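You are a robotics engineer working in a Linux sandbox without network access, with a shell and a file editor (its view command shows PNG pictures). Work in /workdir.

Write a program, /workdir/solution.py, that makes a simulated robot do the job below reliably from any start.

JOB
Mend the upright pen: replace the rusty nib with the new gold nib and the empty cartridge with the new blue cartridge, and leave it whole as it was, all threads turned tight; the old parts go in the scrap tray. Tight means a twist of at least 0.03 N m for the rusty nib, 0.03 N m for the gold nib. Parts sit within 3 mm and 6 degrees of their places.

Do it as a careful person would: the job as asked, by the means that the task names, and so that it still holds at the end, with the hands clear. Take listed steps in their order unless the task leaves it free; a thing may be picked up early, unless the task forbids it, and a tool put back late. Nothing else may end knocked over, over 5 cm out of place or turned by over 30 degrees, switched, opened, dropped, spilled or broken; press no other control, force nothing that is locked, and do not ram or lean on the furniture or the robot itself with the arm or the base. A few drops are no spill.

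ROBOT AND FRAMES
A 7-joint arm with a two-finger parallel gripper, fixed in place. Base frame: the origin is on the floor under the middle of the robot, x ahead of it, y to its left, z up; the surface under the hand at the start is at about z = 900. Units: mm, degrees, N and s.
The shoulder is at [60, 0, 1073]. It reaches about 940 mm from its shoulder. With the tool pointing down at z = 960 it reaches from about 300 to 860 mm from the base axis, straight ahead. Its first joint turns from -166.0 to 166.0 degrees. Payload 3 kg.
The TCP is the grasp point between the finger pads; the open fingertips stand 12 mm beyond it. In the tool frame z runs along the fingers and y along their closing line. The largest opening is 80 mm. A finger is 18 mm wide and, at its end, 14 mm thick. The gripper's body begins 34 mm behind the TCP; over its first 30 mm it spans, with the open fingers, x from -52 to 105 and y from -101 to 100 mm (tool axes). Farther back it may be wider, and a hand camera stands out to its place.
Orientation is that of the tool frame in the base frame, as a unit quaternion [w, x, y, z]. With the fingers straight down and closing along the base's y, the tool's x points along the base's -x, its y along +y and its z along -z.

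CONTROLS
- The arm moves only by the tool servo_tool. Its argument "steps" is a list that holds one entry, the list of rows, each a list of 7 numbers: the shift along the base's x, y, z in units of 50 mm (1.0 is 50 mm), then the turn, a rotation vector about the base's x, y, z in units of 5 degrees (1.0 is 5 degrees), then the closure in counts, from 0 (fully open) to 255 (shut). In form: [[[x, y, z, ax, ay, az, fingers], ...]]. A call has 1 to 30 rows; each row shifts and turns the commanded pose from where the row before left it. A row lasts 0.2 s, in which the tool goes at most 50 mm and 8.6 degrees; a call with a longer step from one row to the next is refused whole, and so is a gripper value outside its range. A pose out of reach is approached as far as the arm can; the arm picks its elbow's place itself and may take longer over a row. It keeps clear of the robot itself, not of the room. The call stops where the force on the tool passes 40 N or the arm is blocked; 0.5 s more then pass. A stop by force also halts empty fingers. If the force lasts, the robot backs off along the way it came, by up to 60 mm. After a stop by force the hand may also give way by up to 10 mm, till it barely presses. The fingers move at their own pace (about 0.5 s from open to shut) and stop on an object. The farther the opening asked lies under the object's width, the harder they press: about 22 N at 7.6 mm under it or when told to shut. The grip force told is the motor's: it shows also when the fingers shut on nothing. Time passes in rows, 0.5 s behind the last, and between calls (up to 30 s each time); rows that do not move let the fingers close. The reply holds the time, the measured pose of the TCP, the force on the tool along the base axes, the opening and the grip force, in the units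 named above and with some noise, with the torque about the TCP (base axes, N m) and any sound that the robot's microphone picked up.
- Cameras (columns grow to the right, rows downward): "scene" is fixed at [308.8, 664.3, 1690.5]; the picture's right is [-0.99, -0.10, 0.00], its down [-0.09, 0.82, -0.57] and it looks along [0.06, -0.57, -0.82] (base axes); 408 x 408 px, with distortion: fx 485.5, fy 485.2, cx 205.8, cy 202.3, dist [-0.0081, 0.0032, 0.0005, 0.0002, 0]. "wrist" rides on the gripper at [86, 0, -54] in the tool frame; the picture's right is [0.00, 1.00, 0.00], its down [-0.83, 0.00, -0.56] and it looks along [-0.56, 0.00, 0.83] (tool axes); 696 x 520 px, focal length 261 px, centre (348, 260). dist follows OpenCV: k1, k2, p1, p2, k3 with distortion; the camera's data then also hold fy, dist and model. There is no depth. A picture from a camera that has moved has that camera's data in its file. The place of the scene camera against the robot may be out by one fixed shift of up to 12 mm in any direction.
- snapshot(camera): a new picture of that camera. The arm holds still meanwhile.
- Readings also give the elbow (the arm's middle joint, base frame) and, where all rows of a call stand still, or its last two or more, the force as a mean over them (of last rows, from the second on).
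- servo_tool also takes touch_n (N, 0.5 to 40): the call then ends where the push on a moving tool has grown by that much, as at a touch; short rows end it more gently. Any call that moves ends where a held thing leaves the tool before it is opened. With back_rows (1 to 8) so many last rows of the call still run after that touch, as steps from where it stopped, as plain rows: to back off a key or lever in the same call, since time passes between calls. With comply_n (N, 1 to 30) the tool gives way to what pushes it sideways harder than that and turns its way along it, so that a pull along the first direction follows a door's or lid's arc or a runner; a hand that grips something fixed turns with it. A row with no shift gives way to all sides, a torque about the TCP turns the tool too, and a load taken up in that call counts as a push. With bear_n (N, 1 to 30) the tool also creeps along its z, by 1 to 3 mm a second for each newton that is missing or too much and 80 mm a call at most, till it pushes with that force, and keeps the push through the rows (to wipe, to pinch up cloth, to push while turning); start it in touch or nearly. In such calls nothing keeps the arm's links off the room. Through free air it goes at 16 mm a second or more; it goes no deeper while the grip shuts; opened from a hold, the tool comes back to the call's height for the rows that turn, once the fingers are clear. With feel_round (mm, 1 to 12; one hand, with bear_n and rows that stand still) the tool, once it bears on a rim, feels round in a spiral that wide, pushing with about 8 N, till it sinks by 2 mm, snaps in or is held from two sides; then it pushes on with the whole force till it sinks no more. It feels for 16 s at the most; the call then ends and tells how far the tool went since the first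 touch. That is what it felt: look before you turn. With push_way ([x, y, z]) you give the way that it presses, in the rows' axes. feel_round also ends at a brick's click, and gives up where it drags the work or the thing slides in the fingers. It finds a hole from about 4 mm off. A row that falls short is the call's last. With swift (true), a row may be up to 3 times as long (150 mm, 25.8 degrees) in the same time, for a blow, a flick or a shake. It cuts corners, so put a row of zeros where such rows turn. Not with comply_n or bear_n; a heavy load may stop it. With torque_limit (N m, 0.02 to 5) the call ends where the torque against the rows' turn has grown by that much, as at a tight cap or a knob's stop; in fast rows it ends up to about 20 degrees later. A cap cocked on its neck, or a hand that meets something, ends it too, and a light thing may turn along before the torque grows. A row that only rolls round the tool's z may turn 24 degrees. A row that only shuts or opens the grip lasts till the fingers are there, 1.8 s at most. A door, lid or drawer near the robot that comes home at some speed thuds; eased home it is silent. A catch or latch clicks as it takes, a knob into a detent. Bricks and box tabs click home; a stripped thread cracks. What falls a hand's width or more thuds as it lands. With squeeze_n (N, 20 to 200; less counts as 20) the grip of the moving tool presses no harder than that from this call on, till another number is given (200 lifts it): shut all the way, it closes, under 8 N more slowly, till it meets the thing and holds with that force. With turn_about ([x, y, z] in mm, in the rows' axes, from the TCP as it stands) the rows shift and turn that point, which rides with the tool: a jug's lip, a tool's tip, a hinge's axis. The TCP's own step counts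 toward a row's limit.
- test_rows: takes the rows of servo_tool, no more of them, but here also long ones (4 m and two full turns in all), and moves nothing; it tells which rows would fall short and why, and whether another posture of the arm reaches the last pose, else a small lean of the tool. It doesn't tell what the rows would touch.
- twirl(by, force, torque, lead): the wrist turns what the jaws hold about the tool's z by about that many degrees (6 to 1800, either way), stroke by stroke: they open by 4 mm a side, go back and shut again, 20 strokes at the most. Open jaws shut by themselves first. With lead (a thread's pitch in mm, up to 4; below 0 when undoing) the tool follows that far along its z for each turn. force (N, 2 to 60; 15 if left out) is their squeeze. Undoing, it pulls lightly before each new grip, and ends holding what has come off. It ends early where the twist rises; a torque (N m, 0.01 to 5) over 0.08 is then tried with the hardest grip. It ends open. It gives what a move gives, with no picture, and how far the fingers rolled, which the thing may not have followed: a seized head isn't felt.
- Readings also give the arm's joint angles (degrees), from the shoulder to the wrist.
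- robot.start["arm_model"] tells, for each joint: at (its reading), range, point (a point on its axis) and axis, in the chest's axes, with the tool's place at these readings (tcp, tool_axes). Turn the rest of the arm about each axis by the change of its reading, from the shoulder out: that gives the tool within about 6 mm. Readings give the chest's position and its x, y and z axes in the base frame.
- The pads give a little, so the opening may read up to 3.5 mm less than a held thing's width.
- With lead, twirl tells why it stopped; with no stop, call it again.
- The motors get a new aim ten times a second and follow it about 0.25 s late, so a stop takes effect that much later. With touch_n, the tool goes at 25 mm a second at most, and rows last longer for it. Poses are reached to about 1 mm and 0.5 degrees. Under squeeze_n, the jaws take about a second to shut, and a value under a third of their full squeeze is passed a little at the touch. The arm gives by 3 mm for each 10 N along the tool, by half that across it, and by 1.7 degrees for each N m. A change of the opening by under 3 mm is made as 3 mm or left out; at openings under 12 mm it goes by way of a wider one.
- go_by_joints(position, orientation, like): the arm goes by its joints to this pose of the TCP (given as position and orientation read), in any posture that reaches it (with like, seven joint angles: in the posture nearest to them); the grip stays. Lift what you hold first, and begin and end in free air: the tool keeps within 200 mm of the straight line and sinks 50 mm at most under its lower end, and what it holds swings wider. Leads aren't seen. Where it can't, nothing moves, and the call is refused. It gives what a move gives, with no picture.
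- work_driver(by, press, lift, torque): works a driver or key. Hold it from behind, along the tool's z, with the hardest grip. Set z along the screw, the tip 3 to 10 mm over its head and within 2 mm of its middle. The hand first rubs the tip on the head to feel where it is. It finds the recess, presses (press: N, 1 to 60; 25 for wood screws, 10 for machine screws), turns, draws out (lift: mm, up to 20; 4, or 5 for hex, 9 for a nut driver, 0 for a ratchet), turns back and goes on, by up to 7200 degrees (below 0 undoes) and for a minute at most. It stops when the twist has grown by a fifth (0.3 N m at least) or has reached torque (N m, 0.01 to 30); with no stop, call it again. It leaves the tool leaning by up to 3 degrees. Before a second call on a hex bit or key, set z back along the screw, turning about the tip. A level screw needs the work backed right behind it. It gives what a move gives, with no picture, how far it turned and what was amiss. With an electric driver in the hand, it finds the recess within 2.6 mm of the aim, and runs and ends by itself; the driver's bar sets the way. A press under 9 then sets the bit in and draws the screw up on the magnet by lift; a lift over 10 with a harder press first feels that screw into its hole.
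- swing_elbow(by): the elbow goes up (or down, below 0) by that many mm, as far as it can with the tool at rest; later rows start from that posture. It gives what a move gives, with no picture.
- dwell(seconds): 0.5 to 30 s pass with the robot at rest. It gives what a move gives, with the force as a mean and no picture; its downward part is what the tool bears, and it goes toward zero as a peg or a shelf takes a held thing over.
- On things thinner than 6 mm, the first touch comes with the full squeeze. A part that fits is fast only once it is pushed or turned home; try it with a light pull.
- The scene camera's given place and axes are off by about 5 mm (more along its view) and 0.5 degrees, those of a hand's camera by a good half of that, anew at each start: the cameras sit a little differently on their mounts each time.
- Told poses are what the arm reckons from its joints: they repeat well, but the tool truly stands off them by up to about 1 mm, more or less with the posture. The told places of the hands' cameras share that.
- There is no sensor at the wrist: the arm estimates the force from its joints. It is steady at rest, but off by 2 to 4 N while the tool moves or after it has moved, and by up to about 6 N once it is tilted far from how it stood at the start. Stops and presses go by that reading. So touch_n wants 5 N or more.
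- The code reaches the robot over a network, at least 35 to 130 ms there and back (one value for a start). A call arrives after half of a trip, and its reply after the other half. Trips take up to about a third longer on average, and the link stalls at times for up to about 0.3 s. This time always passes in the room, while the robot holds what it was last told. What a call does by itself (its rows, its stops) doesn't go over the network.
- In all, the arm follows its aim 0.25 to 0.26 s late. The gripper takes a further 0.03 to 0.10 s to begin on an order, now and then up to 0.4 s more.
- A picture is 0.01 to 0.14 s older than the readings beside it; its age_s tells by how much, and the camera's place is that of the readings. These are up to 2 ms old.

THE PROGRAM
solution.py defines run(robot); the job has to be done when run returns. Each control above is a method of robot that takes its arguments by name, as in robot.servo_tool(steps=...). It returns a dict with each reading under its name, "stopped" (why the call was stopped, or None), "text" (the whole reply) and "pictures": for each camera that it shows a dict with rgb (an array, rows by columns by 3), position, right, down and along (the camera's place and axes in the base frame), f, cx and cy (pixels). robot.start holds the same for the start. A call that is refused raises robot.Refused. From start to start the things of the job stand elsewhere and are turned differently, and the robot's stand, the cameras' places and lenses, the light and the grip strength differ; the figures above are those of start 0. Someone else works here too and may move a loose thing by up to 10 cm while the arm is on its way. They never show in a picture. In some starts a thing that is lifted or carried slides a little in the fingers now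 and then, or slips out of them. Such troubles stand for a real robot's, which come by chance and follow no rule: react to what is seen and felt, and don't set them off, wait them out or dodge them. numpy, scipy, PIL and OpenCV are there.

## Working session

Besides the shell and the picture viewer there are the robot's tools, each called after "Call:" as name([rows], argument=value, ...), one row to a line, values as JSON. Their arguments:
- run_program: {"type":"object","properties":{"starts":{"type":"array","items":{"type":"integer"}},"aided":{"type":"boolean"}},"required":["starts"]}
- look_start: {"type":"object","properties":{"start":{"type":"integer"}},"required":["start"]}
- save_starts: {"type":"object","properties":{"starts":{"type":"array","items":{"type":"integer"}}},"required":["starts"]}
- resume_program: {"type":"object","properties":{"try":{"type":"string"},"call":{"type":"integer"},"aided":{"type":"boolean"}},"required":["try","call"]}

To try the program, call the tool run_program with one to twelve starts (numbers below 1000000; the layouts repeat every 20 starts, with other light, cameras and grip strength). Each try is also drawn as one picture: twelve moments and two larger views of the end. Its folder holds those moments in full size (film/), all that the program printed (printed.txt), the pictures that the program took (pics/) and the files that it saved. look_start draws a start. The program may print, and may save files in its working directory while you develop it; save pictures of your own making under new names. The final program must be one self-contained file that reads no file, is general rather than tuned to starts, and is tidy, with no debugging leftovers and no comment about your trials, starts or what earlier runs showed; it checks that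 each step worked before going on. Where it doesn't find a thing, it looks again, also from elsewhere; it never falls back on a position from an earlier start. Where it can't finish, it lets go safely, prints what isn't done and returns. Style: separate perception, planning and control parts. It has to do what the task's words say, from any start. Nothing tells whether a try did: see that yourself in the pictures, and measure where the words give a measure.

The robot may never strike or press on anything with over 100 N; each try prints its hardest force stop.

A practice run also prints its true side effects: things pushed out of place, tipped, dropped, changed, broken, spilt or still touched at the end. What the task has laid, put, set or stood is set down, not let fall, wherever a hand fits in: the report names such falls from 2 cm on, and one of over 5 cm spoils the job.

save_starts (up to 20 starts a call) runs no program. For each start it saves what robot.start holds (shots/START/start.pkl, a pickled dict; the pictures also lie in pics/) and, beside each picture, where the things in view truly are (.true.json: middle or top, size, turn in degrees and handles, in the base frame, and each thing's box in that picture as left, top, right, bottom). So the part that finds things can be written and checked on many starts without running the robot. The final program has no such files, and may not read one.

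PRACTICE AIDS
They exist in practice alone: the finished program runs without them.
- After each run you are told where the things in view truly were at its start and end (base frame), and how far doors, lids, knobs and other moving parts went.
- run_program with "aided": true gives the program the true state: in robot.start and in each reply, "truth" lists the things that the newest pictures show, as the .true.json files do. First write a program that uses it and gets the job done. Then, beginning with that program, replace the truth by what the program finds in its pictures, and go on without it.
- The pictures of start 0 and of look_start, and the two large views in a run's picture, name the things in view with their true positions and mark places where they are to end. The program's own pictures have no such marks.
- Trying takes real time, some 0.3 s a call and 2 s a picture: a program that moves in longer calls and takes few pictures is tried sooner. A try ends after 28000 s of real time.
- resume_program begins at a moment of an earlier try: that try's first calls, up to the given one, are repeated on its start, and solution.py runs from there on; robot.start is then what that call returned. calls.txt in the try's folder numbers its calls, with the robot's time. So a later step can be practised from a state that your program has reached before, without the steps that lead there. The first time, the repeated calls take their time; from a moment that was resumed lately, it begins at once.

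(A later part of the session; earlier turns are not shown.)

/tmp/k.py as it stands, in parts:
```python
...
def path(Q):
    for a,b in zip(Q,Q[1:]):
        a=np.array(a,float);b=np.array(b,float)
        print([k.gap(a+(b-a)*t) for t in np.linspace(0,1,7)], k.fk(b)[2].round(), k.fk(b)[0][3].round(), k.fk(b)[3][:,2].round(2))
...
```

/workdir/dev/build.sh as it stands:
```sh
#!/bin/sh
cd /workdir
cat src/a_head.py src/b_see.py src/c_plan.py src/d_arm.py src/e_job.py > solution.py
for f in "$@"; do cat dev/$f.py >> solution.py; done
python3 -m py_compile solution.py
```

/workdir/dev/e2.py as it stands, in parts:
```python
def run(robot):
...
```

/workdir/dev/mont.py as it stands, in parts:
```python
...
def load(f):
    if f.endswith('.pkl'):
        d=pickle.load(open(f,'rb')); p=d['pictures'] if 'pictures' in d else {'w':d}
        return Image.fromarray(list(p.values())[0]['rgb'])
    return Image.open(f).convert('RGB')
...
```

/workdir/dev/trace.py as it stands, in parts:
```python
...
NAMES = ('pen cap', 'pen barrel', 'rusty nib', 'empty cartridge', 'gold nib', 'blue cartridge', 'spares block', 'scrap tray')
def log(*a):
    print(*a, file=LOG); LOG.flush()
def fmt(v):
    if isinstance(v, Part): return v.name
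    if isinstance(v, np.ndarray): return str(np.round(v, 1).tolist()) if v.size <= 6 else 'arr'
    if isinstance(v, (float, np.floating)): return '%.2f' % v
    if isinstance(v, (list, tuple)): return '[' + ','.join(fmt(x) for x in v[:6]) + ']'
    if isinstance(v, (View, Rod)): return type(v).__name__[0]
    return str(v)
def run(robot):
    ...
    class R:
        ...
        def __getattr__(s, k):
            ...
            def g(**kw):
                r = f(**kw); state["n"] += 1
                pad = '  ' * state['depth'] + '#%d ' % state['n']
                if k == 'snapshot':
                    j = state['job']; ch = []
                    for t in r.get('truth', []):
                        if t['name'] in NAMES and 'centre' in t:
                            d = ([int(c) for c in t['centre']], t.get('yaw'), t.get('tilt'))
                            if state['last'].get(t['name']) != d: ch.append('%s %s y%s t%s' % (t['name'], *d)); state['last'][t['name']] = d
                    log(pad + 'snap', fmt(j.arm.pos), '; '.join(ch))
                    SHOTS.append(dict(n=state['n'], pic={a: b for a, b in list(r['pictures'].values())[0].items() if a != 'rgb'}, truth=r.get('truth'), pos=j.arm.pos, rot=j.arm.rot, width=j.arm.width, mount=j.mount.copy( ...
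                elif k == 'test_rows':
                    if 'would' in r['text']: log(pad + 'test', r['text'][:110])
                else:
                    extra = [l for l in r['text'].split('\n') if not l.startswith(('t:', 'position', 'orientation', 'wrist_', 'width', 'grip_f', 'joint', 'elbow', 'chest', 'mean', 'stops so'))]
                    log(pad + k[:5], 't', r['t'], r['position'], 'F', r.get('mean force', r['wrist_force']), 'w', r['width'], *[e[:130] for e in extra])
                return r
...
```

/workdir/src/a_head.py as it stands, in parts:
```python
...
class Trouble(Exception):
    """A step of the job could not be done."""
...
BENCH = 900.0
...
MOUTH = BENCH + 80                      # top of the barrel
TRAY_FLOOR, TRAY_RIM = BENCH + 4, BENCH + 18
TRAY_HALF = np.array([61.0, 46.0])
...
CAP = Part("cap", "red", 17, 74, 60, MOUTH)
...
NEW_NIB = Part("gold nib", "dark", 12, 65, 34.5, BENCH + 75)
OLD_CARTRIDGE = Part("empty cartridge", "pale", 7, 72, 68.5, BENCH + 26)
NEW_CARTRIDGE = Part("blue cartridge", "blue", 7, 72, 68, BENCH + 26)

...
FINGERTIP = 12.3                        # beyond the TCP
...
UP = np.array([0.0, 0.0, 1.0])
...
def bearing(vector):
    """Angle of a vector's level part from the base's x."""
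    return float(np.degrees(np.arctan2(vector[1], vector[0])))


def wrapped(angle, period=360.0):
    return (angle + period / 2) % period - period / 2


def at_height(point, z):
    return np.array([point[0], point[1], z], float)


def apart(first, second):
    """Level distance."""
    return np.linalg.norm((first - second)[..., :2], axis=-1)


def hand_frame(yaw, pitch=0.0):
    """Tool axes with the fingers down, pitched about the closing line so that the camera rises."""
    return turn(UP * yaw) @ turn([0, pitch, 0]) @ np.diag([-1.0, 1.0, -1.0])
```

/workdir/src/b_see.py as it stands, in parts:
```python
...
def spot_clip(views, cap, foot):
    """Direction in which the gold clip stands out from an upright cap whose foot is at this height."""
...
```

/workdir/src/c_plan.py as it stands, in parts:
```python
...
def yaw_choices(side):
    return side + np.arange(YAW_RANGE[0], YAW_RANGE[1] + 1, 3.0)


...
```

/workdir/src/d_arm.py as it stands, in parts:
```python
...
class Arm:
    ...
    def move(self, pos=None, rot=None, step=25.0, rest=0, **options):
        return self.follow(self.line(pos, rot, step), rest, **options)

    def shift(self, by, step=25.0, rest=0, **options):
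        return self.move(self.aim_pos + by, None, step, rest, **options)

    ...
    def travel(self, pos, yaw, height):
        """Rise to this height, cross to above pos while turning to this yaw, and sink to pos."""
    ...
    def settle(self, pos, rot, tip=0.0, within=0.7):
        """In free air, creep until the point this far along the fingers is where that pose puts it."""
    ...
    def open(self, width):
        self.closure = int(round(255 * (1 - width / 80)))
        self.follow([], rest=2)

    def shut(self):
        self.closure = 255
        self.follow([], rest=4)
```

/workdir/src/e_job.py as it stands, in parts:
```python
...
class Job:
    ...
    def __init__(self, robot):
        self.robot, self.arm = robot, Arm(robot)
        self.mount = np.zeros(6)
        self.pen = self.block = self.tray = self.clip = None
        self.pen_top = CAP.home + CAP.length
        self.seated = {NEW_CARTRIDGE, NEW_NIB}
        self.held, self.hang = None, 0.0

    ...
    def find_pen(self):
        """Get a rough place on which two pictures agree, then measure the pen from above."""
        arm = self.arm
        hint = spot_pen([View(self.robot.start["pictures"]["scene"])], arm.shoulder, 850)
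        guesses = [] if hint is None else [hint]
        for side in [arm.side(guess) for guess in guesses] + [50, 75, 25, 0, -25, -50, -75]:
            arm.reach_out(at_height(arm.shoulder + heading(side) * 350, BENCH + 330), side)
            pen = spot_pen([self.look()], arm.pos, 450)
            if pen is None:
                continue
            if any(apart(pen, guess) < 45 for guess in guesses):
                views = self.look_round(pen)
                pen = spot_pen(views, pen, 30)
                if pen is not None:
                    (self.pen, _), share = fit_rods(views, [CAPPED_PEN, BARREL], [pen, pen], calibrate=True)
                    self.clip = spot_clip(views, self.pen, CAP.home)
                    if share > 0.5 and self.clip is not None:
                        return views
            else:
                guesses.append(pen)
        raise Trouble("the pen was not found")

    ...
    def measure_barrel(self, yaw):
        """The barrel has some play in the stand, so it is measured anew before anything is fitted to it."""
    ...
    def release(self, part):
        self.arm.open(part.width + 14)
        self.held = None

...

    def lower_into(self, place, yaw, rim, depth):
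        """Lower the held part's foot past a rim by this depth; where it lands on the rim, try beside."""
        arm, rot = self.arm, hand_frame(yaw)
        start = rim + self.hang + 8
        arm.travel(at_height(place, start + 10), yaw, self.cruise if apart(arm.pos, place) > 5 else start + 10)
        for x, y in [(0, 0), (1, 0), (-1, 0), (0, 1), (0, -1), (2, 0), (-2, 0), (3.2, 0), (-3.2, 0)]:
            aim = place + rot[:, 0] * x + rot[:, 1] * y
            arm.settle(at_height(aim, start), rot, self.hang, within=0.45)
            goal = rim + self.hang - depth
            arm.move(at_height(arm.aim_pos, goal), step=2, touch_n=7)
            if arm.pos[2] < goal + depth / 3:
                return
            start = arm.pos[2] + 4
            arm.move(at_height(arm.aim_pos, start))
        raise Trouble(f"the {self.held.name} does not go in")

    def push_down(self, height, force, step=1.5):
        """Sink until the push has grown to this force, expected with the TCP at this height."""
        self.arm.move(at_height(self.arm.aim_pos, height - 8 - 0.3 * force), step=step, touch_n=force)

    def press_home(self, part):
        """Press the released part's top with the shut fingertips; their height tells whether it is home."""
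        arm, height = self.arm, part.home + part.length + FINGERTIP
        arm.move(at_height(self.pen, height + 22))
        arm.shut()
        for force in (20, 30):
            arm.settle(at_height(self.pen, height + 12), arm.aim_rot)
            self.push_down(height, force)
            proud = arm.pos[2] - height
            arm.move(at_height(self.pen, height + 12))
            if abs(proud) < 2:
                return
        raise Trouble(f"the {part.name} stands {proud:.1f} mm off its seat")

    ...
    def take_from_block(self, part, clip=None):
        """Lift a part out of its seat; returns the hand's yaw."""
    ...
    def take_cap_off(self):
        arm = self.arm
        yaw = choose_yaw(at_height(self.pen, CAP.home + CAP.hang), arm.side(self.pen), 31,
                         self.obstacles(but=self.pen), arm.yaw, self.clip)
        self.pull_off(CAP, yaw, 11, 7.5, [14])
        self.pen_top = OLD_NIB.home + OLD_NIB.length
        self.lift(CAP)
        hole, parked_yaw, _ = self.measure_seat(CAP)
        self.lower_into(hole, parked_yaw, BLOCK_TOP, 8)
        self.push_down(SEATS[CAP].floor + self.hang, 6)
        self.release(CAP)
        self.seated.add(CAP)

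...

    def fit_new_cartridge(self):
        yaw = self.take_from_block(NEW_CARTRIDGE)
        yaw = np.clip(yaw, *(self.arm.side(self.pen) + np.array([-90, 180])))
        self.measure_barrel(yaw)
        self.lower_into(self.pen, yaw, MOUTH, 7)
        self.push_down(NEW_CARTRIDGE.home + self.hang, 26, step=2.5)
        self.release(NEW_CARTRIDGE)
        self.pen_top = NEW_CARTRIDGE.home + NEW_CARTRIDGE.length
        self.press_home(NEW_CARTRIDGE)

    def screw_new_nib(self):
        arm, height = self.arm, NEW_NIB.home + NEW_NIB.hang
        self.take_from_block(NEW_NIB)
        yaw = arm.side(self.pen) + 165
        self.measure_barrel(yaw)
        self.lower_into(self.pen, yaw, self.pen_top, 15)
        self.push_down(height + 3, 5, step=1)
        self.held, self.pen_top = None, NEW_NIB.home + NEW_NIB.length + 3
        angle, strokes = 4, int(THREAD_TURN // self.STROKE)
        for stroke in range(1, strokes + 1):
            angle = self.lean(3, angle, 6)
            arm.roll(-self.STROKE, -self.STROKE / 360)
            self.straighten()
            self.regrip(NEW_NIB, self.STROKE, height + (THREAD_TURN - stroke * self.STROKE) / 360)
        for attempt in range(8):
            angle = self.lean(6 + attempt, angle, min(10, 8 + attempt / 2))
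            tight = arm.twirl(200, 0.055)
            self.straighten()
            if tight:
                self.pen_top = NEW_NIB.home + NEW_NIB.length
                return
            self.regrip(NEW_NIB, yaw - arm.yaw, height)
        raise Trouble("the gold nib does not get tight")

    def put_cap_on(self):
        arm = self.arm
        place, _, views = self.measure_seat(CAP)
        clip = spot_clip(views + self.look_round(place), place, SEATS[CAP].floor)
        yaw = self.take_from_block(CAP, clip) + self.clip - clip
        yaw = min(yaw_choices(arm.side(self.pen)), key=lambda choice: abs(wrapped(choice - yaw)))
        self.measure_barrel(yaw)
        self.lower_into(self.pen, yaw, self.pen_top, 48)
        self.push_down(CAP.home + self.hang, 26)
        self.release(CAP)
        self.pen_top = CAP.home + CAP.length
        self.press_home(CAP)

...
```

Call:
resume_program(try="runs/039_start2", call=140, aided=true)

```text
start 2: the program ran to its end; ended at 269 s after 25 calls; force stops 0; side effects: pen ink is still touched; picture: runs/043_start2/film.png
truly, at the start (base frame, mm): blue cartridge middle [327.0, 478.0, 941.0], turned -92.0 degrees; gold nib middle [328.0, 523.0, 957.0], turned -92.0 degrees; pen cap middle [369.0, 310.0, 1017.0], turned -90.0 degrees; scrap tray top [370.0, 160.0, 904.0], turned -90.0 degrees; scrap tray middle [370.0, 160.0, 909.0], turned -90.0 degrees; pen barrel middle [370.0, 310.0, 943.0], turned -90.0 degrees; hot foil press lever middle [743.0, 73.0, 1222.0], turned to -0.0 degrees (shut 0.0, open 65.0); blank jotter middle [550.0, 15.0, 903.0], turned -91.0 degrees; hot foil press ram middle [755.0, 180.0, 1086.0], slid to -0.0 (shut 0.0, open 36.0)
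truly, at the end (base frame, mm): blue cartridge middle [373.0, 315.0, 1010.0], turned -90.0 degrees; gold nib middle [328.0, 523.0, 957.0], turned -92.0 degrees; pen cap middle [325.0, 435.0, 955.0], turned -111.0 degrees; rusty nib middle [373.0, 177.0, 910.0], turned 37.0 degrees; scrap tray top [370.0, 160.0, 904.0], turned -90.0 degrees; pen barrel middle [371.0, 312.0, 943.0], turned -111.0 degrees; scrap tray middle [370.0, 160.0, 909.0], turned -90.0 degrees; spares block middle [327.0, 478.0, 915.0], turned -92.0 degrees; blank jotter middle [550.0, 395.0, 903.0], turned -94.0 degrees; maker bench drawer one middle [397.0, 285.0, 750.0], slid to 0.0 (shut 0.0, open 331.0); blank jotter middle [550.0, 500.0, 903.0], turned -87.0 degrees; blank jotter middle [550.0, 15.0, 903.0], turned -91.0 degrees; hot foil press power switch middle [770.0, 370.0, 986.0], turned to -45.0 degrees (shut -45.0, open 45.0); hot foil press die middle [755.0, 180.0, 969.0], slid to -0.0 (shut 0.0, open 18.0); hot foil press table middle [748.0, 180.0, 921.0], slid to 0.0 (shut 0.0, open 130.0); maker bench drawer two middle [397.0, 285.0, 604.0], slid to 0.0 (shut 0.0, open 331.0)
truly, parts that move: hot foil press lever turns from 0 (shut) to 65 (open) degrees: -0 at the start, -0 to -0 on the way, -0 at the end; hot foil press ram slides from 0 (shut) to 36 (open) mm: -0 at the start, -0 to -0 on the way, -0 at the end; maker bench drawer one slides from 0 (shut) to 331 (open) mm: 0 at the start, 0 to 0 on the way, 0 at the end; hot foil press table slides from 0 (shut) to 130 (open) mm: 0 at the start, 0 to 0 on the way, 0 at the end; maker bench drawer two slides from 0 (shut) to 331 (open) mm: 0 at the start, 0 to 0 on the way, 0 at the end; hot foil press power switch turns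 from -45 (shut) to 45 (open) degrees: -45 at the start, -45 to -45 on the way, -45 at the end; hot foil press die slides from 0 (shut) to 18 (open) mm: -0 at the start, -0 to -0 on the way, -0 at the end
barrel [369.8, 310.7, 974.7] F [-1.75, -0.78, -0.32] w 13.5 
    blue cartridge [327, 478, 941] y-92.0 t0; pen barrel [370, 310, 943] y-111.0 t1
 [369.7, 310.8, 974.7] F [-1.8, -1.4, -0.7] w 13.5 stopped in row 3: th
    blue cartridge [327, 478, 941] y-92.0 t0; pen barrel [370, 310, 943] y-111.0 t0
grip [326.9, 478.7, 963.9] F [-1.25, -0.18, -0.75] w 6.5 
    blue cartridge [371, 312, 1020] y-92.0 t0; pen barrel [370, 310, 943] y-111.0 t0
 [371.1, 312.1, 1034.2] F [-1.13, -0.82, -0.76] w 7.0 
0 [371.4, 312.6, 1033.1] F [-2.55, 0.14, 5.34] w 7.0 
1 [372.1, 312.7, 1032.9] F [-2.43, -0.03, 10.86] w 7.0 
2 [372.2, 312.4, 1032.9] F [-3.02, -0.39, 17.75] w 7.0 
    blue cartridge [372, 313, 1010] y-91.0 t1; pen barrel [370, 310, 943] y-111.0 t1
3 [373.0, 313.5, 1032.9] F [-2.29, 0.22, 22.41] w 7.0 
4 [373.0, 313.5, 1032.8] F [-3.15, 0.13, 29.2] w 7.0 
5 [373.7, 313.8, 1032.9] F [-3.9, -0.12, 35.6] w 7.0 
    blue cartridge [373, 315, 1010] y-90.0 t2; pen barrel [371, 311, 943] y-111.0 t4
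    blue cartridge [373, 315, 1010] y-90.0 t2; pen barrel [371, 312, 943] y-111.0 t4
```

```bash
cd /workdir && ls runs/039_start1/pics | head -50 | tr '\n' ' '; cat dev/mont.py; python3 - <<'E'
import pickle
for s in (1,8):
    S=pickle.load(open(f'runs/039_start{s}/shots.pkl','rb'))
    print([(i,x['n'],x['held']) for i,x in enumerate(S) if x['held']])
E
```

```text
000_scene.json 000_scene.png 000_wrist.json 000_wrist.png 005_wrist.json 005_wrist.png 007_wrist.json 007_wrist.png 010_wrist.json 010_wrist.png 012_wrist.json 012_wrist.png 015_wrist.json 015_wrist.png 018_wrist.json 018_wrist.png 020_wrist.json 020_wrist.png 023_wrist.json 023_wrist.png 025_wrist.json 025_wrist.png 039_wrist.json 039_wrist.png 041_wrist.json 041_wrist.png 046_wrist.json 046_wrist.png 049_wrist.json 049_wrist.png 064_wrist.json 064_wrist.png 066_wrist.json 066_wrist.png 074_wrist.json 074_wrist.png 122_wrist.json 122_wrist.png 125_wrist.json 125_wrist.png 138_wrist.json 138_wrist.png 141_wrist.json 141_wrist.png 158_wrist.json 158_wrist.png 160_wrist.json 160_wrist.png 162_wrist.json 162_wrist.png import sys, pickle, numpy as np
from PIL import Image, ImageDraw
def load(f):
    if f.endswith('.pkl'):
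        d=pickle.load(open(f,'rb')); p=d['pictures'] if 'pictures' in d else {'w':d}
        return Image.fromarray(list(p.values())[0]['rgb'])
    return Image.open(f).convert('RGB')
# mont.py out cols scale crop|- files...
out, cols, sc, crop = sys.argv[1], int(sys.argv[2]), float(sys.argv[3]), sys.argv[4]
ims=[]
for f in sys.argv[5:]:
    im=load(f)
    if crop!='-': im=im.crop(tuple(map(int,crop.split(','))))
    im=im.resize((int(im.width*sc),int(im.height*sc)),Image.BICUBIC)
    ImageDraw.Draw(im).text((3,3),'/'.join(f.split('/')[-3:]),fill=(255,255,0))
    ims.append(im)
w=max(i.width for i in ims);h=max(i.height for i in ims)
W=Image.new('RGB',(w*cols,h*((len(ims)+cols-1)//cols)))
for i,im in enumerate(ims): W.paste(im,(i%cols*w,i//cols*h))
W.save(out)
[(11, 36, 'cap'), (12, 38, 'cap'), (17, 100, 'rusty nib'), (24, 138, 'empty cartridge'), (27, 157, 'blue cartridge'), (28, 159, 'blue cartridge'), (31, 185, 'gold nib'), (32, 187, 'gold nib'), (41, 257, 'cap'), (42, 259, 'cap')]
[(11, 34, 'cap'), (12, 36, 'cap'), (17, 97, 'rusty nib'), (24, 130, 'empty cartridge'), (27, 148, 'blue cartridge'), (28, 150, 'blue cartridge'), (31, 176, 'gold nib'), (32, 178, 'gold nib'), (41, 248, 'cap'), (42, 250, 'cap')]
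```

```bash
cd /workdir && ls runs/039_start1/pics/*wrist.png | wc -l; ls runs/039_start1/pics/*wrist.png | tail -20 | xargs -n1 basename | tr '\n' ' '; python3 -c "
import pickle;print(len(pickle.load(open('runs/039_start1/shots.pkl','rb'))))"
cat > dev/shots.py <<'E'
import pickle,glob,numpy as np
from PIL import Image
def shots(run):
    S=pickle.load(open(f'{run}/shots.pkl','rb')); F=sorted(glob.glob(f'{run}/pics/*.png')); F=[f for f in F if '/000_' not in f]
    assert len(F)==len(S),(len(F),len(S))
    for s,f in zip(S,F): s['file']=f
    return S
def pic(s): return dict(s['pic'],rgb=np.array(Image.open(s['file']).convert('RGB')))
E
python3 - <<'E'
import sys; sys.path.insert(0,'/workdir/dev')
from shots import *
import subprocess
fs=[]
for r in (1,8):
    S=shots(f'/workdir/runs/039_start{r}')
    fs+=[S[i]['file'] for i in (11,17,24,28,32,42)]
subprocess.run(['python3','/workdir/dev/mont.py','/tmp/m.png','6','1.5','268,170,428,520']+fs)
E
```

```text
44
165_wrist.png 169_wrist.png 180_wrist.png 183_wrist.png 192_wrist.png 194_wrist.png 212_wrist.png 214_wrist.png 223_wrist.png 225_wrist.png 278_wrist.png 280_wrist.png 282_wrist.png 284_wrist.png 286_wrist.png 288_wrist.png 291_wrist.png 293_wrist.png 301_wrist.png 303_wrist.png 43
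```

View /tmp/m.png

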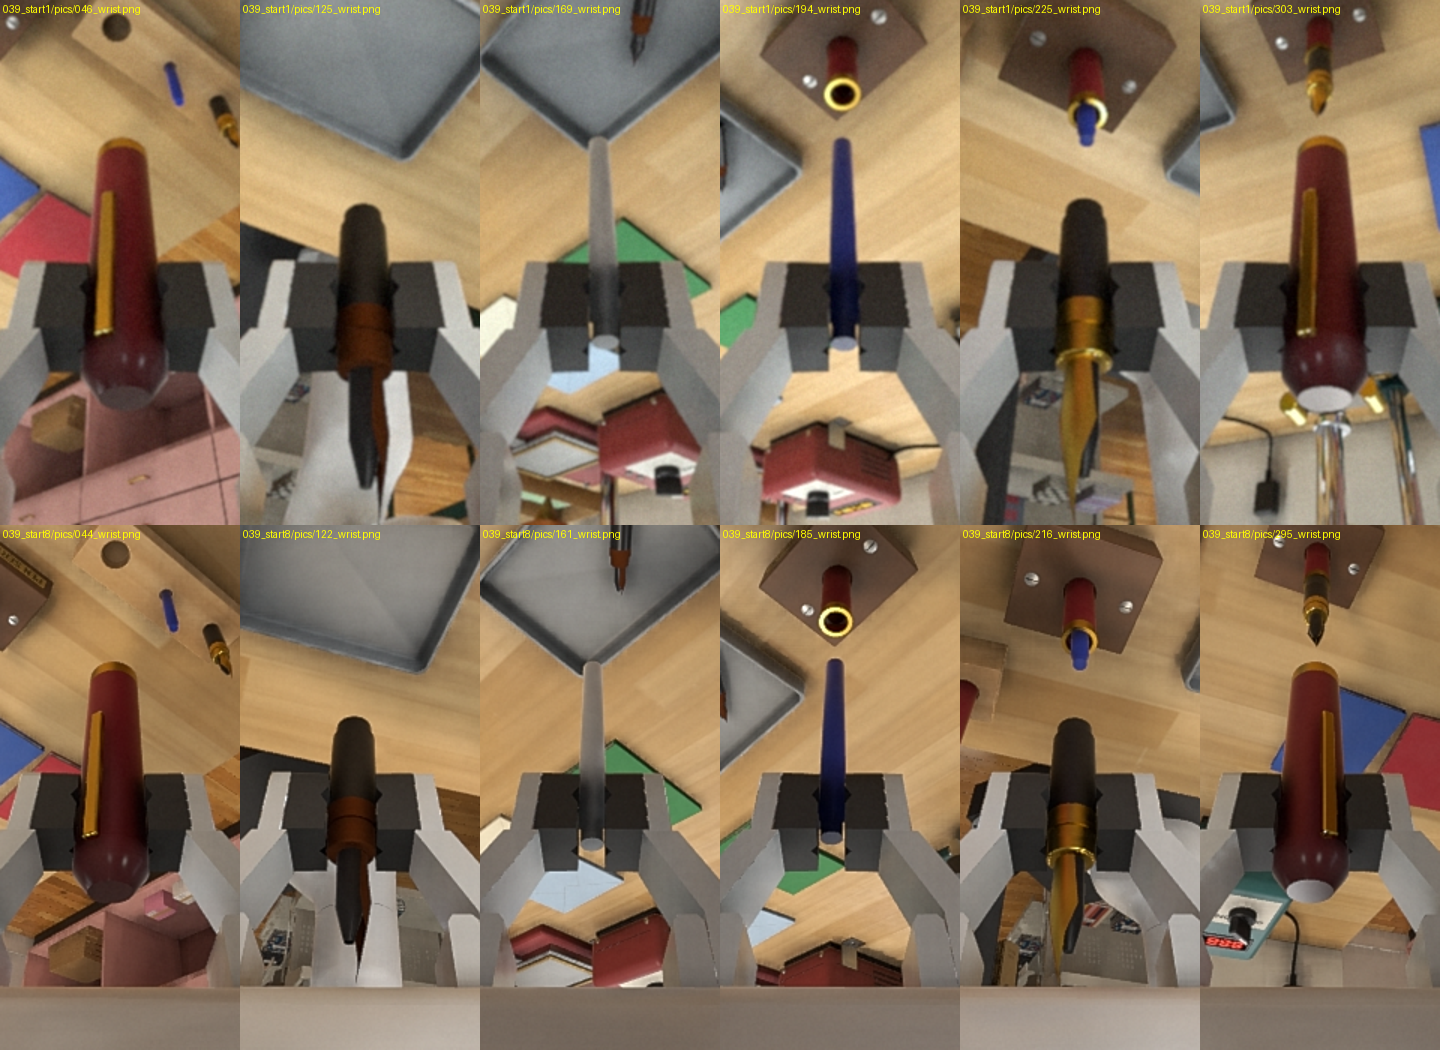

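```bash
cd /workdir && cat > dev/ed.py <<'E'
def sub(f,a,b):
    f='/workdir/'+f; s=open(f).read(); assert s.count(a)==1,(f,s.count(a),a); open(f,'w').write(s.replace(a,b))
def func(f,name,new):
    """replace a def (method or function) by new text"""
    import re
    f='/workdir/'+f; s=open(f).read()
    m=re.search(r'^( *)def %s\(.*?(?=^\1(?:def |@|class |# ----)|^\S|\Z)'%name,s,re.S|re.M) 
    ind=m.group(1); lines=s[m.start():].split('\n'); k=1
    while k<len(lines) and (not lines[k].strip() or lines[k].startswith(ind+' ')): k+=1
    while not lines[k-1].strip(): k-=1
    open(f,'w').write(s[:m.start()]+new.strip('\n')+'\n'+'\n'.join(lines[k:]))
E
python3 - <<'E'
import sys; sys.path.insert(0,'/workdir/dev')
from ed import *
sub('src/a_head.py','"blue", 7, 72, 68, BENCH + 26)','"blue", 7, 72, 60, BENCH + 26)')
sub('src/a_head.py','TRAY_FLOOR, TRAY_RIM','LEDGE = MOUTH - 6                       # where the barrel narrows to the cartridge\'s bore\nTRAY_FLOOR, TRAY_RIM')
J='src/e_job.py'
sub(J,'self.pen = self.block = self.tray = self.clip = None','self.pen = self.socket = self.block = self.tray = self.clip = None')
sub(J,'''                    self.clip = spot_clip(views, self.pen, CAP.home)
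''','''                    self.socket, self.clip = self.pen, spot_clip(views, self.pen, CAP.home)
''')
func(J,'lower_into','''
    def lower_into(self, place, yaw, rim, passed):
        """Lower the held part's foot past a rim, to under the height passed; where it lands sooner, try beside."""
        arm, rot = self.arm, hand_frame(yaw)
        start = rim + self.hang + 8
        arm.travel(at_height(place, start), yaw, self.cruise if apart(arm.pos, place) > 5 else start)
        for x, y in [(0, 0), (1.3, 0), (-1.3, 0), (0, 1.3), (0, -1.3), (2.6, 0), (-2.6, 0), (0, 2.6), (0, -2.6)]:
            aim = place + rot[:, 0] * x + rot[:, 1] * y
            arm.settle(at_height(aim, start), rot, self.hang, within=0.45)
            arm.move(at_height(arm.aim_pos, passed + self.hang - 3), step=2, touch_n=7)
            if arm.pos[2] - self.hang < passed:
                return
            start = arm.pos[2] + 4
            arm.move(at_height(arm.aim_pos, start))
        raise Trouble(f"the {self.held.name} does not go in")

    def stand_barrel(self):
        """Set the barrel upright between the flat pads, should it have been left leaning."""
        arm, grip = self.arm, at_height(self.socket, MOUTH - 6)
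        side = arm.side(self.socket)
        yaw = np.clip(arm.yaw, side - 90, side + 180)
        for _ in range(4):
            self.measure_barrel(yaw)
            if apart(self.pen, self.socket) < 0.7:
                return
            across = bearing(self.pen - self.socket) + 90
            yaw = min(yaw_choices(side), key=lambda choice: abs(wrapped(choice - across, 180)) + abs(choice - yaw) / 30)
            arm.open(30)
            arm.travel(at_height(grip, self.pen_top + FINGERTIP + 8), yaw, arm.aim_pos[2])
            arm.move(grip, step=5, touch_n=10)
            arm.settle(grip, hand_frame(yaw), within=0.45)
            arm.shut()
            arm.shift(-UP * 8, step=1, touch_n=5)
            arm.open(26)
''')
sub(J,'self.lower_into(hole, parked_yaw, BLOCK_TOP, 8)','self.lower_into(hole, parked_yaw, BLOCK_TOP, BLOCK_TOP - 6)')
func(J,'fit_new_cartridge','''
    def fit_new_cartridge(self):
        arm = self.arm
        self.stand_barrel()
        yaw = np.clip(self.take_from_block(NEW_CARTRIDGE), *(arm.side(self.pen) + np.array([-90, 180])))
        self.measure_barrel(yaw)
        self.lower_into(self.pen, yaw, MOUTH, LEDGE - 1.5)
        arm.move(at_height(arm.aim_pos, MOUTH + FINGERTIP + 30), step=2.5, rest=2, touch_n=32)
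        arm.move(at_height(arm.aim_pos, MOUTH + FINGERTIP), step=2.5, touch_n=32)
        if arm.pos[2] - self.hang > LEDGE - 15:
            raise Trouble("the blue cartridge jams in the barrel")
        self.release(NEW_CARTRIDGE)
        self.pen_top = NEW_CARTRIDGE.home + NEW_CARTRIDGE.length
        self.press_home(NEW_CARTRIDGE, arm.pos[2] - self.hang)
''')
func(J,'press_home','''
    def press_home(self, part, foot):
        """Press the released part's top with the shut fingertips; their height tells whether it is home."""
        arm, height = self.arm, part.home + part.length + FINGERTIP
        over = at_height(self.pen, foot + part.length + FINGERTIP + 10)
        arm.move(over + UP * 8)
        arm.shut()
        for force in (22, 30, 36):
            arm.settle(over, arm.aim_rot)
            self.push_down(height, force)
            proud = arm.pos[2] - height
            arm.move(over)
            if abs(proud) < 2:
                return
        raise Trouble(f"the {part.name} stands {proud:.1f} mm off its seat")
''')
sub(J,'self.press_home(CAP)','self.press_home(CAP, arm.pos[2] - self.hang)')
sub(J,'''        self.take_from_block(NEW_NIB)
''','''        self.stand_barrel()
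        self.take_from_block(NEW_NIB)
''')
sub(J,'self.lower_into(self.pen, yaw, self.pen_top, 15)','self.lower_into(self.pen, yaw, self.pen_top, MOUTH + 6)')
sub(J,'self.lower_into(self.pen, yaw, self.pen_top, 48)','self.lower_into(self.pen, yaw, self.pen_top, MOUTH + 20)')
sub('dev/trace.py',"""                    log(pad + 'snap', fmt(j.arm.pos), '; '.join(ch))""",
"""                    for t in r.get('truth', []):
                        if j.held and j.held.name in t['name'] and 'centre' in t and t['name'] in NAMES:
                            d = (np.array(t['centre']) - j.arm.pos) @ j.arm.rot
                            ch.append('HELD %s x%.1f y%.1f slid%.1f t%s' % (j.held.name, d[0], d[1], d[2] + j.held.length / 2 - j.held.hang, t.get('tilt')))
                    log(pad + 'snap', fmt(j.arm.pos), '; '.join(ch))""")
E
dev/build.sh trace
```

```text
(no output)
```

Call:
run_program(starts=[2,3,4,5,7,10,12,16], aided=true)

```text
start 2: the program ran to its end; ended at 524 s after 301 calls; force stops 0; side effects: none; picture: runs/044_start2/film.png
truly, at the start (base frame, mm): blue cartridge middle [327.0, 478.0, 941.0], turned -92.0 degrees; gold nib middle [328.0, 523.0, 957.0], turned -92.0 degrees; pen cap middle [369.0, 310.0, 1017.0], turned -90.0 degrees; scrap tray top [370.0, 160.0, 904.0], turned -90.0 degrees; scrap tray middle [370.0, 160.0, 909.0], turned -90.0 degrees; pen barrel middle [370.0, 310.0, 943.0], turned -90.0 degrees; hot foil press lever middle [743.0, 73.0, 1222.0], turned to -0.0 degrees (shut 0.0, open 65.0); blank jotter middle [550.0, 15.0, 903.0], turned -91.0 degrees; hot foil press ram middle [755.0, 180.0, 1086.0], slid to -0.0 (shut 0.0, open 36.0)
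truly, at the end (base frame, mm): pen cap middle [368.0, 310.0, 1017.0], turned -96.0 degrees; rusty nib middle [379.0, 188.0, 910.0], turned 38.0 degrees; empty cartridge middle [372.0, 139.0, 908.0], turned -135.0 degrees; scrap tray top [369.0, 161.0, 904.0], turned -90.0 degrees; pen barrel middle [370.0, 310.0, 943.0], turned -112.0 degrees; scrap tray middle [369.0, 161.0, 909.0], turned -90.0 degrees; spares block middle [327.0, 478.0, 915.0], turned -92.0 degrees; blank jotter middle [550.0, 395.0, 903.0], turned -94.0 degrees; blank jotter middle [550.0, 500.0, 903.0], turned -87.0 degrees; maker bench drawer one middle [397.0, 285.0, 750.0], slid to 0.0 (shut 0.0, open 331.0); hot foil press ram middle [755.0, 180.0, 1086.0], slid to -0.0 (shut 0.0, open 36.0); blank jotter middle [550.0, 15.0, 903.0], turned -91.0 degrees; hot foil press power switch middle [770.0, 370.0, 986.0], turned to -45.0 degrees (shut -45.0, open 45.0); hot foil press die middle [755.0, 180.0, 969.0], slid to -0.0 (shut 0.0, open 18.0)
truly, parts that move: hot foil press lever turns from 0 (shut) to 65 (open) degrees: -0 at the start, -0 to -0 on the way, -0 at the end; hot foil press ram slides from 0 (shut) to 36 (open) mm: -0 at the start, -0 to -0 on the way, -0 at the end; maker bench drawer one slides from 0 (shut) to 331 (open) mm: 0 at the start, 0 to 0 on the way, 0 at the end; hot foil press power switch turns from -45 (shut) to 45 (open) degrees: -45 at the start, -45 to -45 on the way, -45 at the end; hot foil press die slides from 0 (shut) to 18 (open) mm: -0 at the start, -0 to -0 on the way, -0 at the end; hot foil press table slides from 0 (shut) to 130 (open) mm: 0 at the start, 0 to 0 on the way, 0 at the end; maker bench drawer two slides from 0 (shut) to 331 (open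) mm: 0 at the start, 0 to 0 on the way, 0 at the end
The pen is mended.

start 3: the program ran to its end; ended at 539 s after 304 calls; force stops 0; side effects: none; picture: runs/044_start3/film.png
truly, at the start (base frame, mm): blue cartridge middle [387.0, 383.0, 941.0], turned -74.0 degrees; gold nib middle [375.0, 426.0, 957.0], turned -74.0 degrees; pen cap middle [369.0, 260.0, 1017.0], turned -90.0 degrees; scrap tray top [392.0, 163.0, 904.0], turned -175.0 degrees; pen barrel middle [370.0, 260.0, 943.0], turned -90.0 degrees; scrap tray middle [392.0, 163.0, 909.0], turned -175.0 degrees; hot foil press lever middle [743.0, 23.0, 1222.0], turned to -0.0 degrees (shut 0.0, open 65.0); hot foil press ram middle [755.0, 130.0, 1086.0], slid to -0.0 (shut 0.0, open 36.0); spares block middle [387.0, 383.0, 915.0], turned -74.0 degrees; blank jotter middle [550.0, 345.0, 903.0], turned -94.0 degrees; hot foil press die middle [755.0, 130.0, 969.0], slid to -0.0 (shut 0.0, open 18.0); blank jotter middle [550.0, -35.0, 903.0], turned -91.0 degrees; hot foil press power switch middle [770.0, 320.0, 986.0], turned to -45.0 degrees (shut -45.0, open 45.0); blank jotter middle [550.0, 450.0, 903.0], turned -87.0 degrees; hot foil press table middle [748.0, 130.0, 921.0], slid to 0.0 (shut 0.0, open 130.0)
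truly, at the end (base frame, mm): gold nib middle [370.0, 260.0, 1008.0], turned 132.0 degrees; pen cap middle [392.0, 337.0, 939.0], turned -17.0 degrees; rusty nib middle [417.0, 171.0, 910.0], turned 40.0 degrees; empty cartridge middle [375.0, 158.0, 908.0], turned -146.0 degrees; scrap tray top [392.0, 163.0, 904.0], turned -175.0 degrees; spares block middle [387.0, 383.0, 915.0], turned -74.0 degrees; pen barrel middle [370.0, 260.0, 943.0], turned -124.0 degrees; blank jotter middle [550.0, 345.0, 903.0], turned -94.0 degrees; blank jotter middle [550.0, 450.0, 903.0], turned -87.0 degrees; scrap tray middle [392.0, 163.0, 909.0], turned -175.0 degrees; maker bench drawer one middle [397.0, 235.0, 750.0], slid to 0.0 (shut 0.0, open 331.0); hot foil press power switch middle [770.0, 320.0, 986.0], turned to -45.0 degrees (shut -45.0, open 45.0); hot foil press ram middle [755.0, 130.0, 1086.0], slid to -0.0 (shut 0.0, open 36.0)
truly, parts that move: hot foil press lever turns from 0 (shut) to 65 (open) degrees: -0 at the start, -0 to -0 on the way, -0 at the end; hot foil press ram slides from 0 (shut) to 36 (open) mm: -0 at the start, -0 to -0 on the way, -0 at the end; hot foil press die slides from 0 (shut) to 18 (open) mm: -0 at the start, -0 to -0 on the way, -0 at the end; hot foil press power switch turns from -45 (shut) to 45 (open) degrees: -45 at the start, -45 to -45 on the way, -45 at the end; hot foil press table slides from 0 (shut) to 130 (open) mm: 0 at the start, 0 to 0 on the way, 0 at the end; maker bench drawer one slides from 0 (shut) to 331 (open) mm: 0 at the start, 0 to 0 on the way, 0 at the end; maker bench drawer two slides from 0 (shut) to 331 (open) mm: 0 at the start, 0 to 0 on the way, 0 at the end
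Stopped: the spares block was not found. Not done: putting the cap on.

start 4: the program ran to its end; ended at 518 s after 292 calls; force stops 0; side effects: none; picture: runs/044_start4/film.png
truly, at the start (base frame, mm): blue cartridge middle [477.0, 454.0, 941.0], turned -65.0 degrees; gold nib middle [458.0, 495.0, 957.0], turned -65.0 degrees; pen cap middle [519.0, 260.0, 1017.0], turned -90.0 degrees; scrap tray top [520.0, 110.0, 904.0], turned -90.0 degrees; pen barrel middle [520.0, 260.0, 943.0], turned -90.0 degrees; scrap tray middle [520.0, 110.0, 909.0], turned -90.0 degrees; spares block middle [477.0, 454.0, 915.0], turned -65.0 degrees; blank jotter middle [700.0, 345.0, 903.0], turned -94.0 degrees
truly, at the end (base frame, mm): pen cap middle [519.0, 261.0, 1017.0], turned -95.0 degrees; rusty nib middle [507.0, 132.0, 910.0], turned -129.0 degrees; empty cartridge middle [524.0, 85.0, 908.0], turned -140.0 degrees; scrap tray top [520.0, 110.0, 904.0], turned -90.0 degrees; pen barrel middle [520.0, 260.0, 943.0], turned -66.0 degrees; scrap tray middle [520.0, 110.0, 909.0], turned -90.0 degrees; spares block middle [476.0, 454.0, 915.0], turned -65.0 degrees; blank jotter middle [700.0, 345.0, 903.0], turned -94.0 degrees; blank jotter middle [700.0, 450.0, 903.0], turned -87.0 degrees; hot foil press ram middle [905.0, 130.0, 1086.0], slid to -0.0 (shut 0.0, open 36.0); blank jotter middle [700.0, -35.0, 903.0], turned -91.0 degrees; hot foil press power switch middle [920.0, 320.0, 986.0], turned to -45.0 degrees (shut -45.0, open 45.0); hot foil press die middle [905.0, 130.0, 969.0], slid to -0.0 (shut 0.0, open 18.0)
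truly, parts that move: maker bench drawer one slides from 0 (shut) to 331 (open) mm: 0 at the start, 0 to 0 on the way, 0 at the end; hot foil press power switch turns from -45 (shut) to 45 (open) degrees: -45 at the start, -45 to -45 on the way, -45 at the end; hot foil press table slides from 0 (shut) to 130 (open) mm: 0 at the start, 0 to 0 on the way, 0 at the end; hot foil press die slides from 0 (shut) to 18 (open) mm: -0 at the start, -0 to -0 on the way, -0 at the end; hot foil press ram slides from 0 (shut) to 36 (open) mm: -0 at the start, -0 to -0 on the way, -0 at the end
The pen is mended.

start 5: the program ran to its end; ended at 518 s after 291 calls; force stops 0; side effects: none; picture: runs/044_start5/film.png
truly, at the start (base frame, mm): blue cartridge middle [341.0, 334.0, 941.0], turned -90.0 degrees; gold nib middle [342.0, 379.0, 957.0], turned -90.0 degrees; pen cap middle [469.0, 210.0, 1017.0], turned -90.0 degrees; scrap tray top [470.0, 60.0, 904.0], turned -90.0 degrees; spares block middle [341.0, 334.0, 915.0], turned -90.0 degrees; pen barrel middle [470.0, 210.0, 943.0], turned -90.0 degrees; scrap tray middle [470.0, 60.0, 909.0], turned -90.0 degrees
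truly, at the end (base frame, mm): pen cap middle [469.0, 210.0, 1017.0], turned -95.0 degrees; rusty nib middle [462.0, 82.0, 910.0], turned -135.0 degrees; empty cartridge middle [474.0, 38.0, 908.0], turned -136.0 degrees; scrap tray top [470.0, 60.0, 904.0], turned -90.0 degrees; pen barrel middle [470.0, 210.0, 943.0], turned -112.0 degrees; scrap tray middle [470.0, 60.0, 909.0], turned -90.0 degrees; spares block middle [341.0, 334.0, 915.0], turned -90.0 degrees; blank jotter middle [650.0, 295.0, 903.0], turned -94.0 degrees; blank jotter middle [650.0, 400.0, 903.0], turned -87.0 degrees; hot foil press ram middle [855.0, 80.0, 1086.0], slid to -0.0 (shut 0.0, open 36.0); blank jotter middle [650.0, -85.0, 903.0], turned -91.0 degrees; hot foil press power switch middle [870.0, 270.0, 986.0], turned to -45.0 degrees (shut -45.0, open 45.0); hot foil press die middle [855.0, 80.0, 969.0], slid to -0.0 (shut 0.0, open 18.0)
truly, parts that move: maker bench drawer one slides from 0 (shut) to 331 (open) mm: 0 at the start, 0 to 0 on the way, 0 at the end; hot foil press power switch turns from -45 (shut) to 45 (open) degrees: -45 at the start, -45 to -45 on the way, -45 at the end; hot foil press die slides from 0 (shut) to 18 (open) mm: -0 at the start, -0 to -0 on the way, -0 at the end; hot foil press table slides from 0 (shut) to 130 (open) mm: 0 at the start, 0 to 0 on the way, 0 at the end; maker bench drawer two slides from 0 (shut) to 331 (open) mm: 0 at the start, 0 to 0 on the way, 0 at the end; hot foil press ram slides from 0 (shut) to 36 (open) mm: -0 at the start, -0 to -0 on the way, -0 at the end
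The pen is mended.

start 7: the program ran to its end; ended at 518 s after 293 calls; force stops 0; side effects: none; picture: runs/044_start7/film.png
truly, at the start (base frame, mm): blue cartridge middle [60.0, 584.0, 941.0], turned -43.0 degrees; gold nib middle [27.0, 615.0, 957.0], turned -43.0 degrees; pen cap middle [183.0, 480.0, 1017.0], turned -45.0 degrees; scrap tray top [290.0, 375.0, 904.0], turned -45.0 degrees
truly, at the end (base frame, mm): pen cap middle [183.0, 480.0, 1017.0], turned -52.0 degrees; rusty nib middle [279.0, 405.0, 910.0], turned 81.0 degrees; empty cartridge middle [306.0, 359.0, 908.0], turned -95.0 degrees; scrap tray top [289.0, 375.0, 904.0], turned -45.0 degrees; pen barrel middle [184.0, 481.0, 943.0], turned -27.0 degrees; scrap tray middle [289.0, 375.0, 909.0], turned -45.0 degrees; spares block middle [60.0, 584.0, 915.0], turned -43.0 degrees; blank jotter middle [251.0, 668.0, 903.0], turned -49.0 degrees; blank jotter middle [177.0, 742.0, 903.0], turned -42.0 degrees; blank jotter middle [520.0, 400.0, 903.0], turned -46.0 degrees; hot foil press power switch middle [424.0, 806.0, 986.0], turned to -45.0 degrees (shut -45.0, open 45.0); hot foil press die middle [548.0, 661.0, 969.0], slid to -0.0 (shut 0.0, open 18.0)
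truly, parts that move: maker bench drawer one slides from 0 (shut) to 331 (open) mm: 0 at the start, 0 to 0 on the way, 0 at the end; hot foil press power switch turns from -45 (shut) to 45 (open) degrees: -45 at the start, -45 to -45 on the way, -45 at the end; hot foil press die slides from 0 (shut) to 18 (open) mm: -0 at the start, -0 to -0 on the way, -0 at the end; hot foil press table slides from 0 (shut) to 130 (open) mm: 0 at the start, 0 to 0 on the way, 0 at the end; hot foil press ram slides from 0 (shut) to 36 (open) mm: -0 at the start, -0 to -0 on the way, -0 at the end
The pen is mended.

start 10: the program ran to its end; ended at 333 s after 222 calls; force stops 0; side effects: pen ink is still touched; picture: runs/044_start10/film.png
truly, at the start (base frame, mm): blue cartridge middle [337.0, 473.0, 941.0], turned -119.0 degrees; gold nib middle [359.0, 513.0, 957.0], turned -119.0 degrees; pen cap middle [419.0, 310.0, 1017.0], turned -90.0 degrees; scrap tray top [420.0, 160.0, 904.0], turned -90.0 degrees; spares block middle [337.0, 473.0, 915.0], turned -119.0 degrees; pen barrel middle [420.0, 310.0, 943.0], turned -90.0 degrees
truly, at the end (base frame, mm): blue cartridge middle [420.0, 307.0, 1120.0], turned -103.0 degrees; gold nib middle [359.0, 513.0, 957.0], turned -119.0 degrees; pen cap middle [314.0, 432.0, 955.0], turned -52.0 degrees; rusty nib middle [417.0, 184.0, 910.0], turned 36.0 degrees; empty cartridge middle [422.0, 137.0, 908.0], turned -138.0 degrees; scrap tray top [420.0, 160.0, 904.0], turned -90.0 degrees; pen barrel middle [420.0, 310.0, 943.0], turned -90.0 degrees; scrap tray middle [420.0, 160.0, 909.0], turned -90.0 degrees; spares block middle [337.0, 473.0, 915.0], turned -119.0 degrees; blank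 jotter middle [600.0, 395.0, 903.0], turned -94.0 degrees; blank jotter middle [600.0, 500.0, 903.0], turned -87.0 degrees; hot foil press ram middle [805.0, 180.0, 1086.0], slid to -0.0 (shut 0.0, open 36.0); blank jotter middle [600.0, 15.0, 903.0], turned -91.0 degrees; hot foil press power switch middle [820.0, 370.0, 986.0], turned to -45.0 degrees (shut -45.0, open 45.0); hot foil press die middle [805.0, 180.0, 969.0], slid to -0.0 (shut 0.0, open 18.0)
truly, parts that move: maker bench drawer one slides from 0 (shut) to 331 (open) mm: 0 at the start, 0 to 0 on the way, 0 at the end; hot foil press ram slides from 0 (shut) to 36 (open) mm: -0 at the start, -0 to -0 on the way, -0 at the end; hot foil press power switch turns from -45 (shut) to 45 (open) degrees: -45 at the start, -45 to -45 on the way, -45 at the end; hot foil press die slides from 0 (shut) to 18 (open) mm: -0 at the start, -0 to -0 on the way, -0 at the end; hot foil press table slides from 0 (shut) to 130 (open) mm: 0 at the start, 0 to 0 on the way, 0 at the end; maker bench drawer two slides from 0 (shut) to 331 (open) mm: 0 at the start, 0 to 0 on the way, 0 at the end
Stopped: the blue cartridge does not go in. Not done: fitting the blue cartridge, screwing the gold nib tight, putting the cap on.

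start 12: the program ran to its end; ended at 493 s after 289 calls; force stops 0; side effects: pen cap is still touched; picture: runs/044_start12/film.png
truly, at the start (base frame, mm): blue cartridge middle [113.0, 657.0, 941.0], turned -44.0 degrees; gold nib middle [80.0, 688.0, 957.0], turned -44.0 degrees; pen cap middle [148.0, 515.0, 1017.0], turned -45.0 degrees; scrap tray top [255.0, 410.0, 904.0], turned -45.0 degrees; scrap tray middle [255.0, 410.0, 909.0], turned -45.0 degrees; hot foil press lever middle [580.0, 612.0, 1222.0], turned to -0.0 degrees (shut 0.0, open 65.0); blank jotter middle [484.0, 435.0, 903.0], turned -46.0 degrees; pen barrel middle [148.0, 516.0, 943.0], turned -45.0 degrees; padded envelope middle [580.0, 304.0, 903.0], turned -43.0 degrees
truly, at the end (base frame, mm): gold nib middle [148.0, 516.0, 1008.0], turned 179.0 degrees; pen cap middle [147.0, 625.0, 1102.0], turned -159.0 degrees; rusty nib middle [245.0, 430.0, 910.0], turned 95.0 degrees; empty cartridge middle [272.0, 397.0, 908.0], turned -97.0 degrees; scrap tray top [255.0, 410.0, 904.0], turned -45.0 degrees; spares block middle [114.0, 656.0, 915.0], turned -44.0 degrees; pen barrel middle [148.0, 516.0, 943.0], turned -92.0 degrees; blank jotter middle [216.0, 704.0, 903.0], turned -49.0 degrees; blank jotter middle [141.0, 778.0, 903.0], turned -42.0 degrees; scrap tray middle [255.0, 410.0, 909.0], turned -45.0 degrees; hot foil press table middle [508.0, 692.0, 921.0], slid to 0.0 (shut 0.0, open 130.0); blank jotter middle [484.0, 435.0, 903.0], turned -46.0 degrees
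truly, parts that move: hot foil press lever turns from 0 (shut) to 65 (open) degrees: -0 at the start, -0 to -0 on the way, -0 at the end; maker bench drawer one slides from 0 (shut) to 331 (open) mm: 0 at the start, 0 to 0 on the way, 0 at the end; hot foil press ram slides from 0 (shut) to 36 (open) mm: -0 at the start, -0 to -0 on the way, -0 at the end; hot foil press power switch turns from -45 (shut) to 45 (open) degrees: -45 at the start, -45 to -45 on the way, -45 at the end; hot foil press die slides from 0 (shut) to 18 (open) mm: -0 at the start, -0 to -0 on the way, -0 at the end; hot foil press table slides from 0 (shut) to 130 (open) mm: 0 at the start, 0 to 0 on the way, 0 at the end
Traceback (most recent call last):
  File "solution.py", line 999, in run
    step()
    ~~~~^^
  File "solution.py", line 1058, in g
    try: r = f(*a, **kw)
             ~^^^^^^^^^^
  File "solution.py", line 975, in put_cap_on
    yaw = self.take_from_block(CAP, clip) + self.clip - clip
          ~~~~~~~~~~~~~~~~~~~~~~~~~~~~~~~~~~~~~~~~~~~~^~~~~~
TypeError: unsupported operand type(s) for -: 'float' and 'NoneType'

start 16: the program ran to its end; ended at 525 s after 298 calls; force stops 0; side effects: none; picture: runs/044_start16/film.png
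truly, at the start (base frame, mm): blue cartridge middle [281.0, 330.0, 941.0], turned -77.0 degrees; gold nib middle [270.0, 374.0, 957.0], turned -77.0 degrees; pen cap middle [369.0, 310.0, 1017.0], turned -90.0 degrees; scrap tray top [370.0, 160.0, 904.0], turned -90.0 degrees; spares block middle [281.0, 330.0, 915.0], turned -77.0 degrees; pen barrel middle [370.0, 310.0, 943.0], turned -90.0 degrees
truly, at the end (base frame, mm): pen cap middle [369.0, 310.0, 1017.0], turned -94.0 degrees; rusty nib middle [372.0, 174.0, 910.0], turned 49.0 degrees; empty cartridge middle [373.0, 135.0, 908.0], turned -135.0 degrees; scrap tray top [370.0, 160.0, 904.0], turned -90.0 degrees; pen barrel middle [370.0, 310.0, 943.0], turned -112.0 degrees; spares block middle [281.0, 330.0, 915.0], turned -76.0 degrees; scrap tray middle [370.0, 160.0, 909.0], turned -90.0 degrees; blank jotter middle [550.0, 395.0, 903.0], turned -94.0 degrees; blank jotter middle [550.0, 500.0, 903.0], turned -87.0 degrees; hot foil press ram middle [755.0, 180.0, 1086.0], slid to -0.0 (shut 0.0, open 36.0); blank jotter middle [550.0, 15.0, 903.0], turned -91.0 degrees; hot foil press power switch middle [770.0, 370.0, 986.0], turned to -45.0 degrees (shut -45.0, open 45.0); hot foil press die middle [755.0, 180.0, 969.0], slid to -0.0 (shut 0.0, open 18.0)
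truly, parts that move: maker bench drawer one slides from 0 (shut) to 331 (open) mm: 0 at the start, 0 to 0 on the way, 0 at the end; hot foil press ram slides from 0 (shut) to 36 (open) mm: -0 at the start, -0 to -0 on the way, -0 at the end; hot foil press die slides from 0 (shut) to 18 (open) mm: -0 at the start, -0 to -0 on the way, -0 at the end; hot foil press table slides from 0 (shut) to 130 (open) mm: 0 at the start, 0 to 0 on the way, 0 at the end; hot foil press power switch turns from -45 (shut) to 45 (open) degrees: -45 at the start, -45 to -45 on the way, -45 at the end; maker bench drawer two slides from 0 (shut) to 331 (open) mm: 0 at the start, 0 to 0 on the way, 0 at the end
The pen is mended.
```

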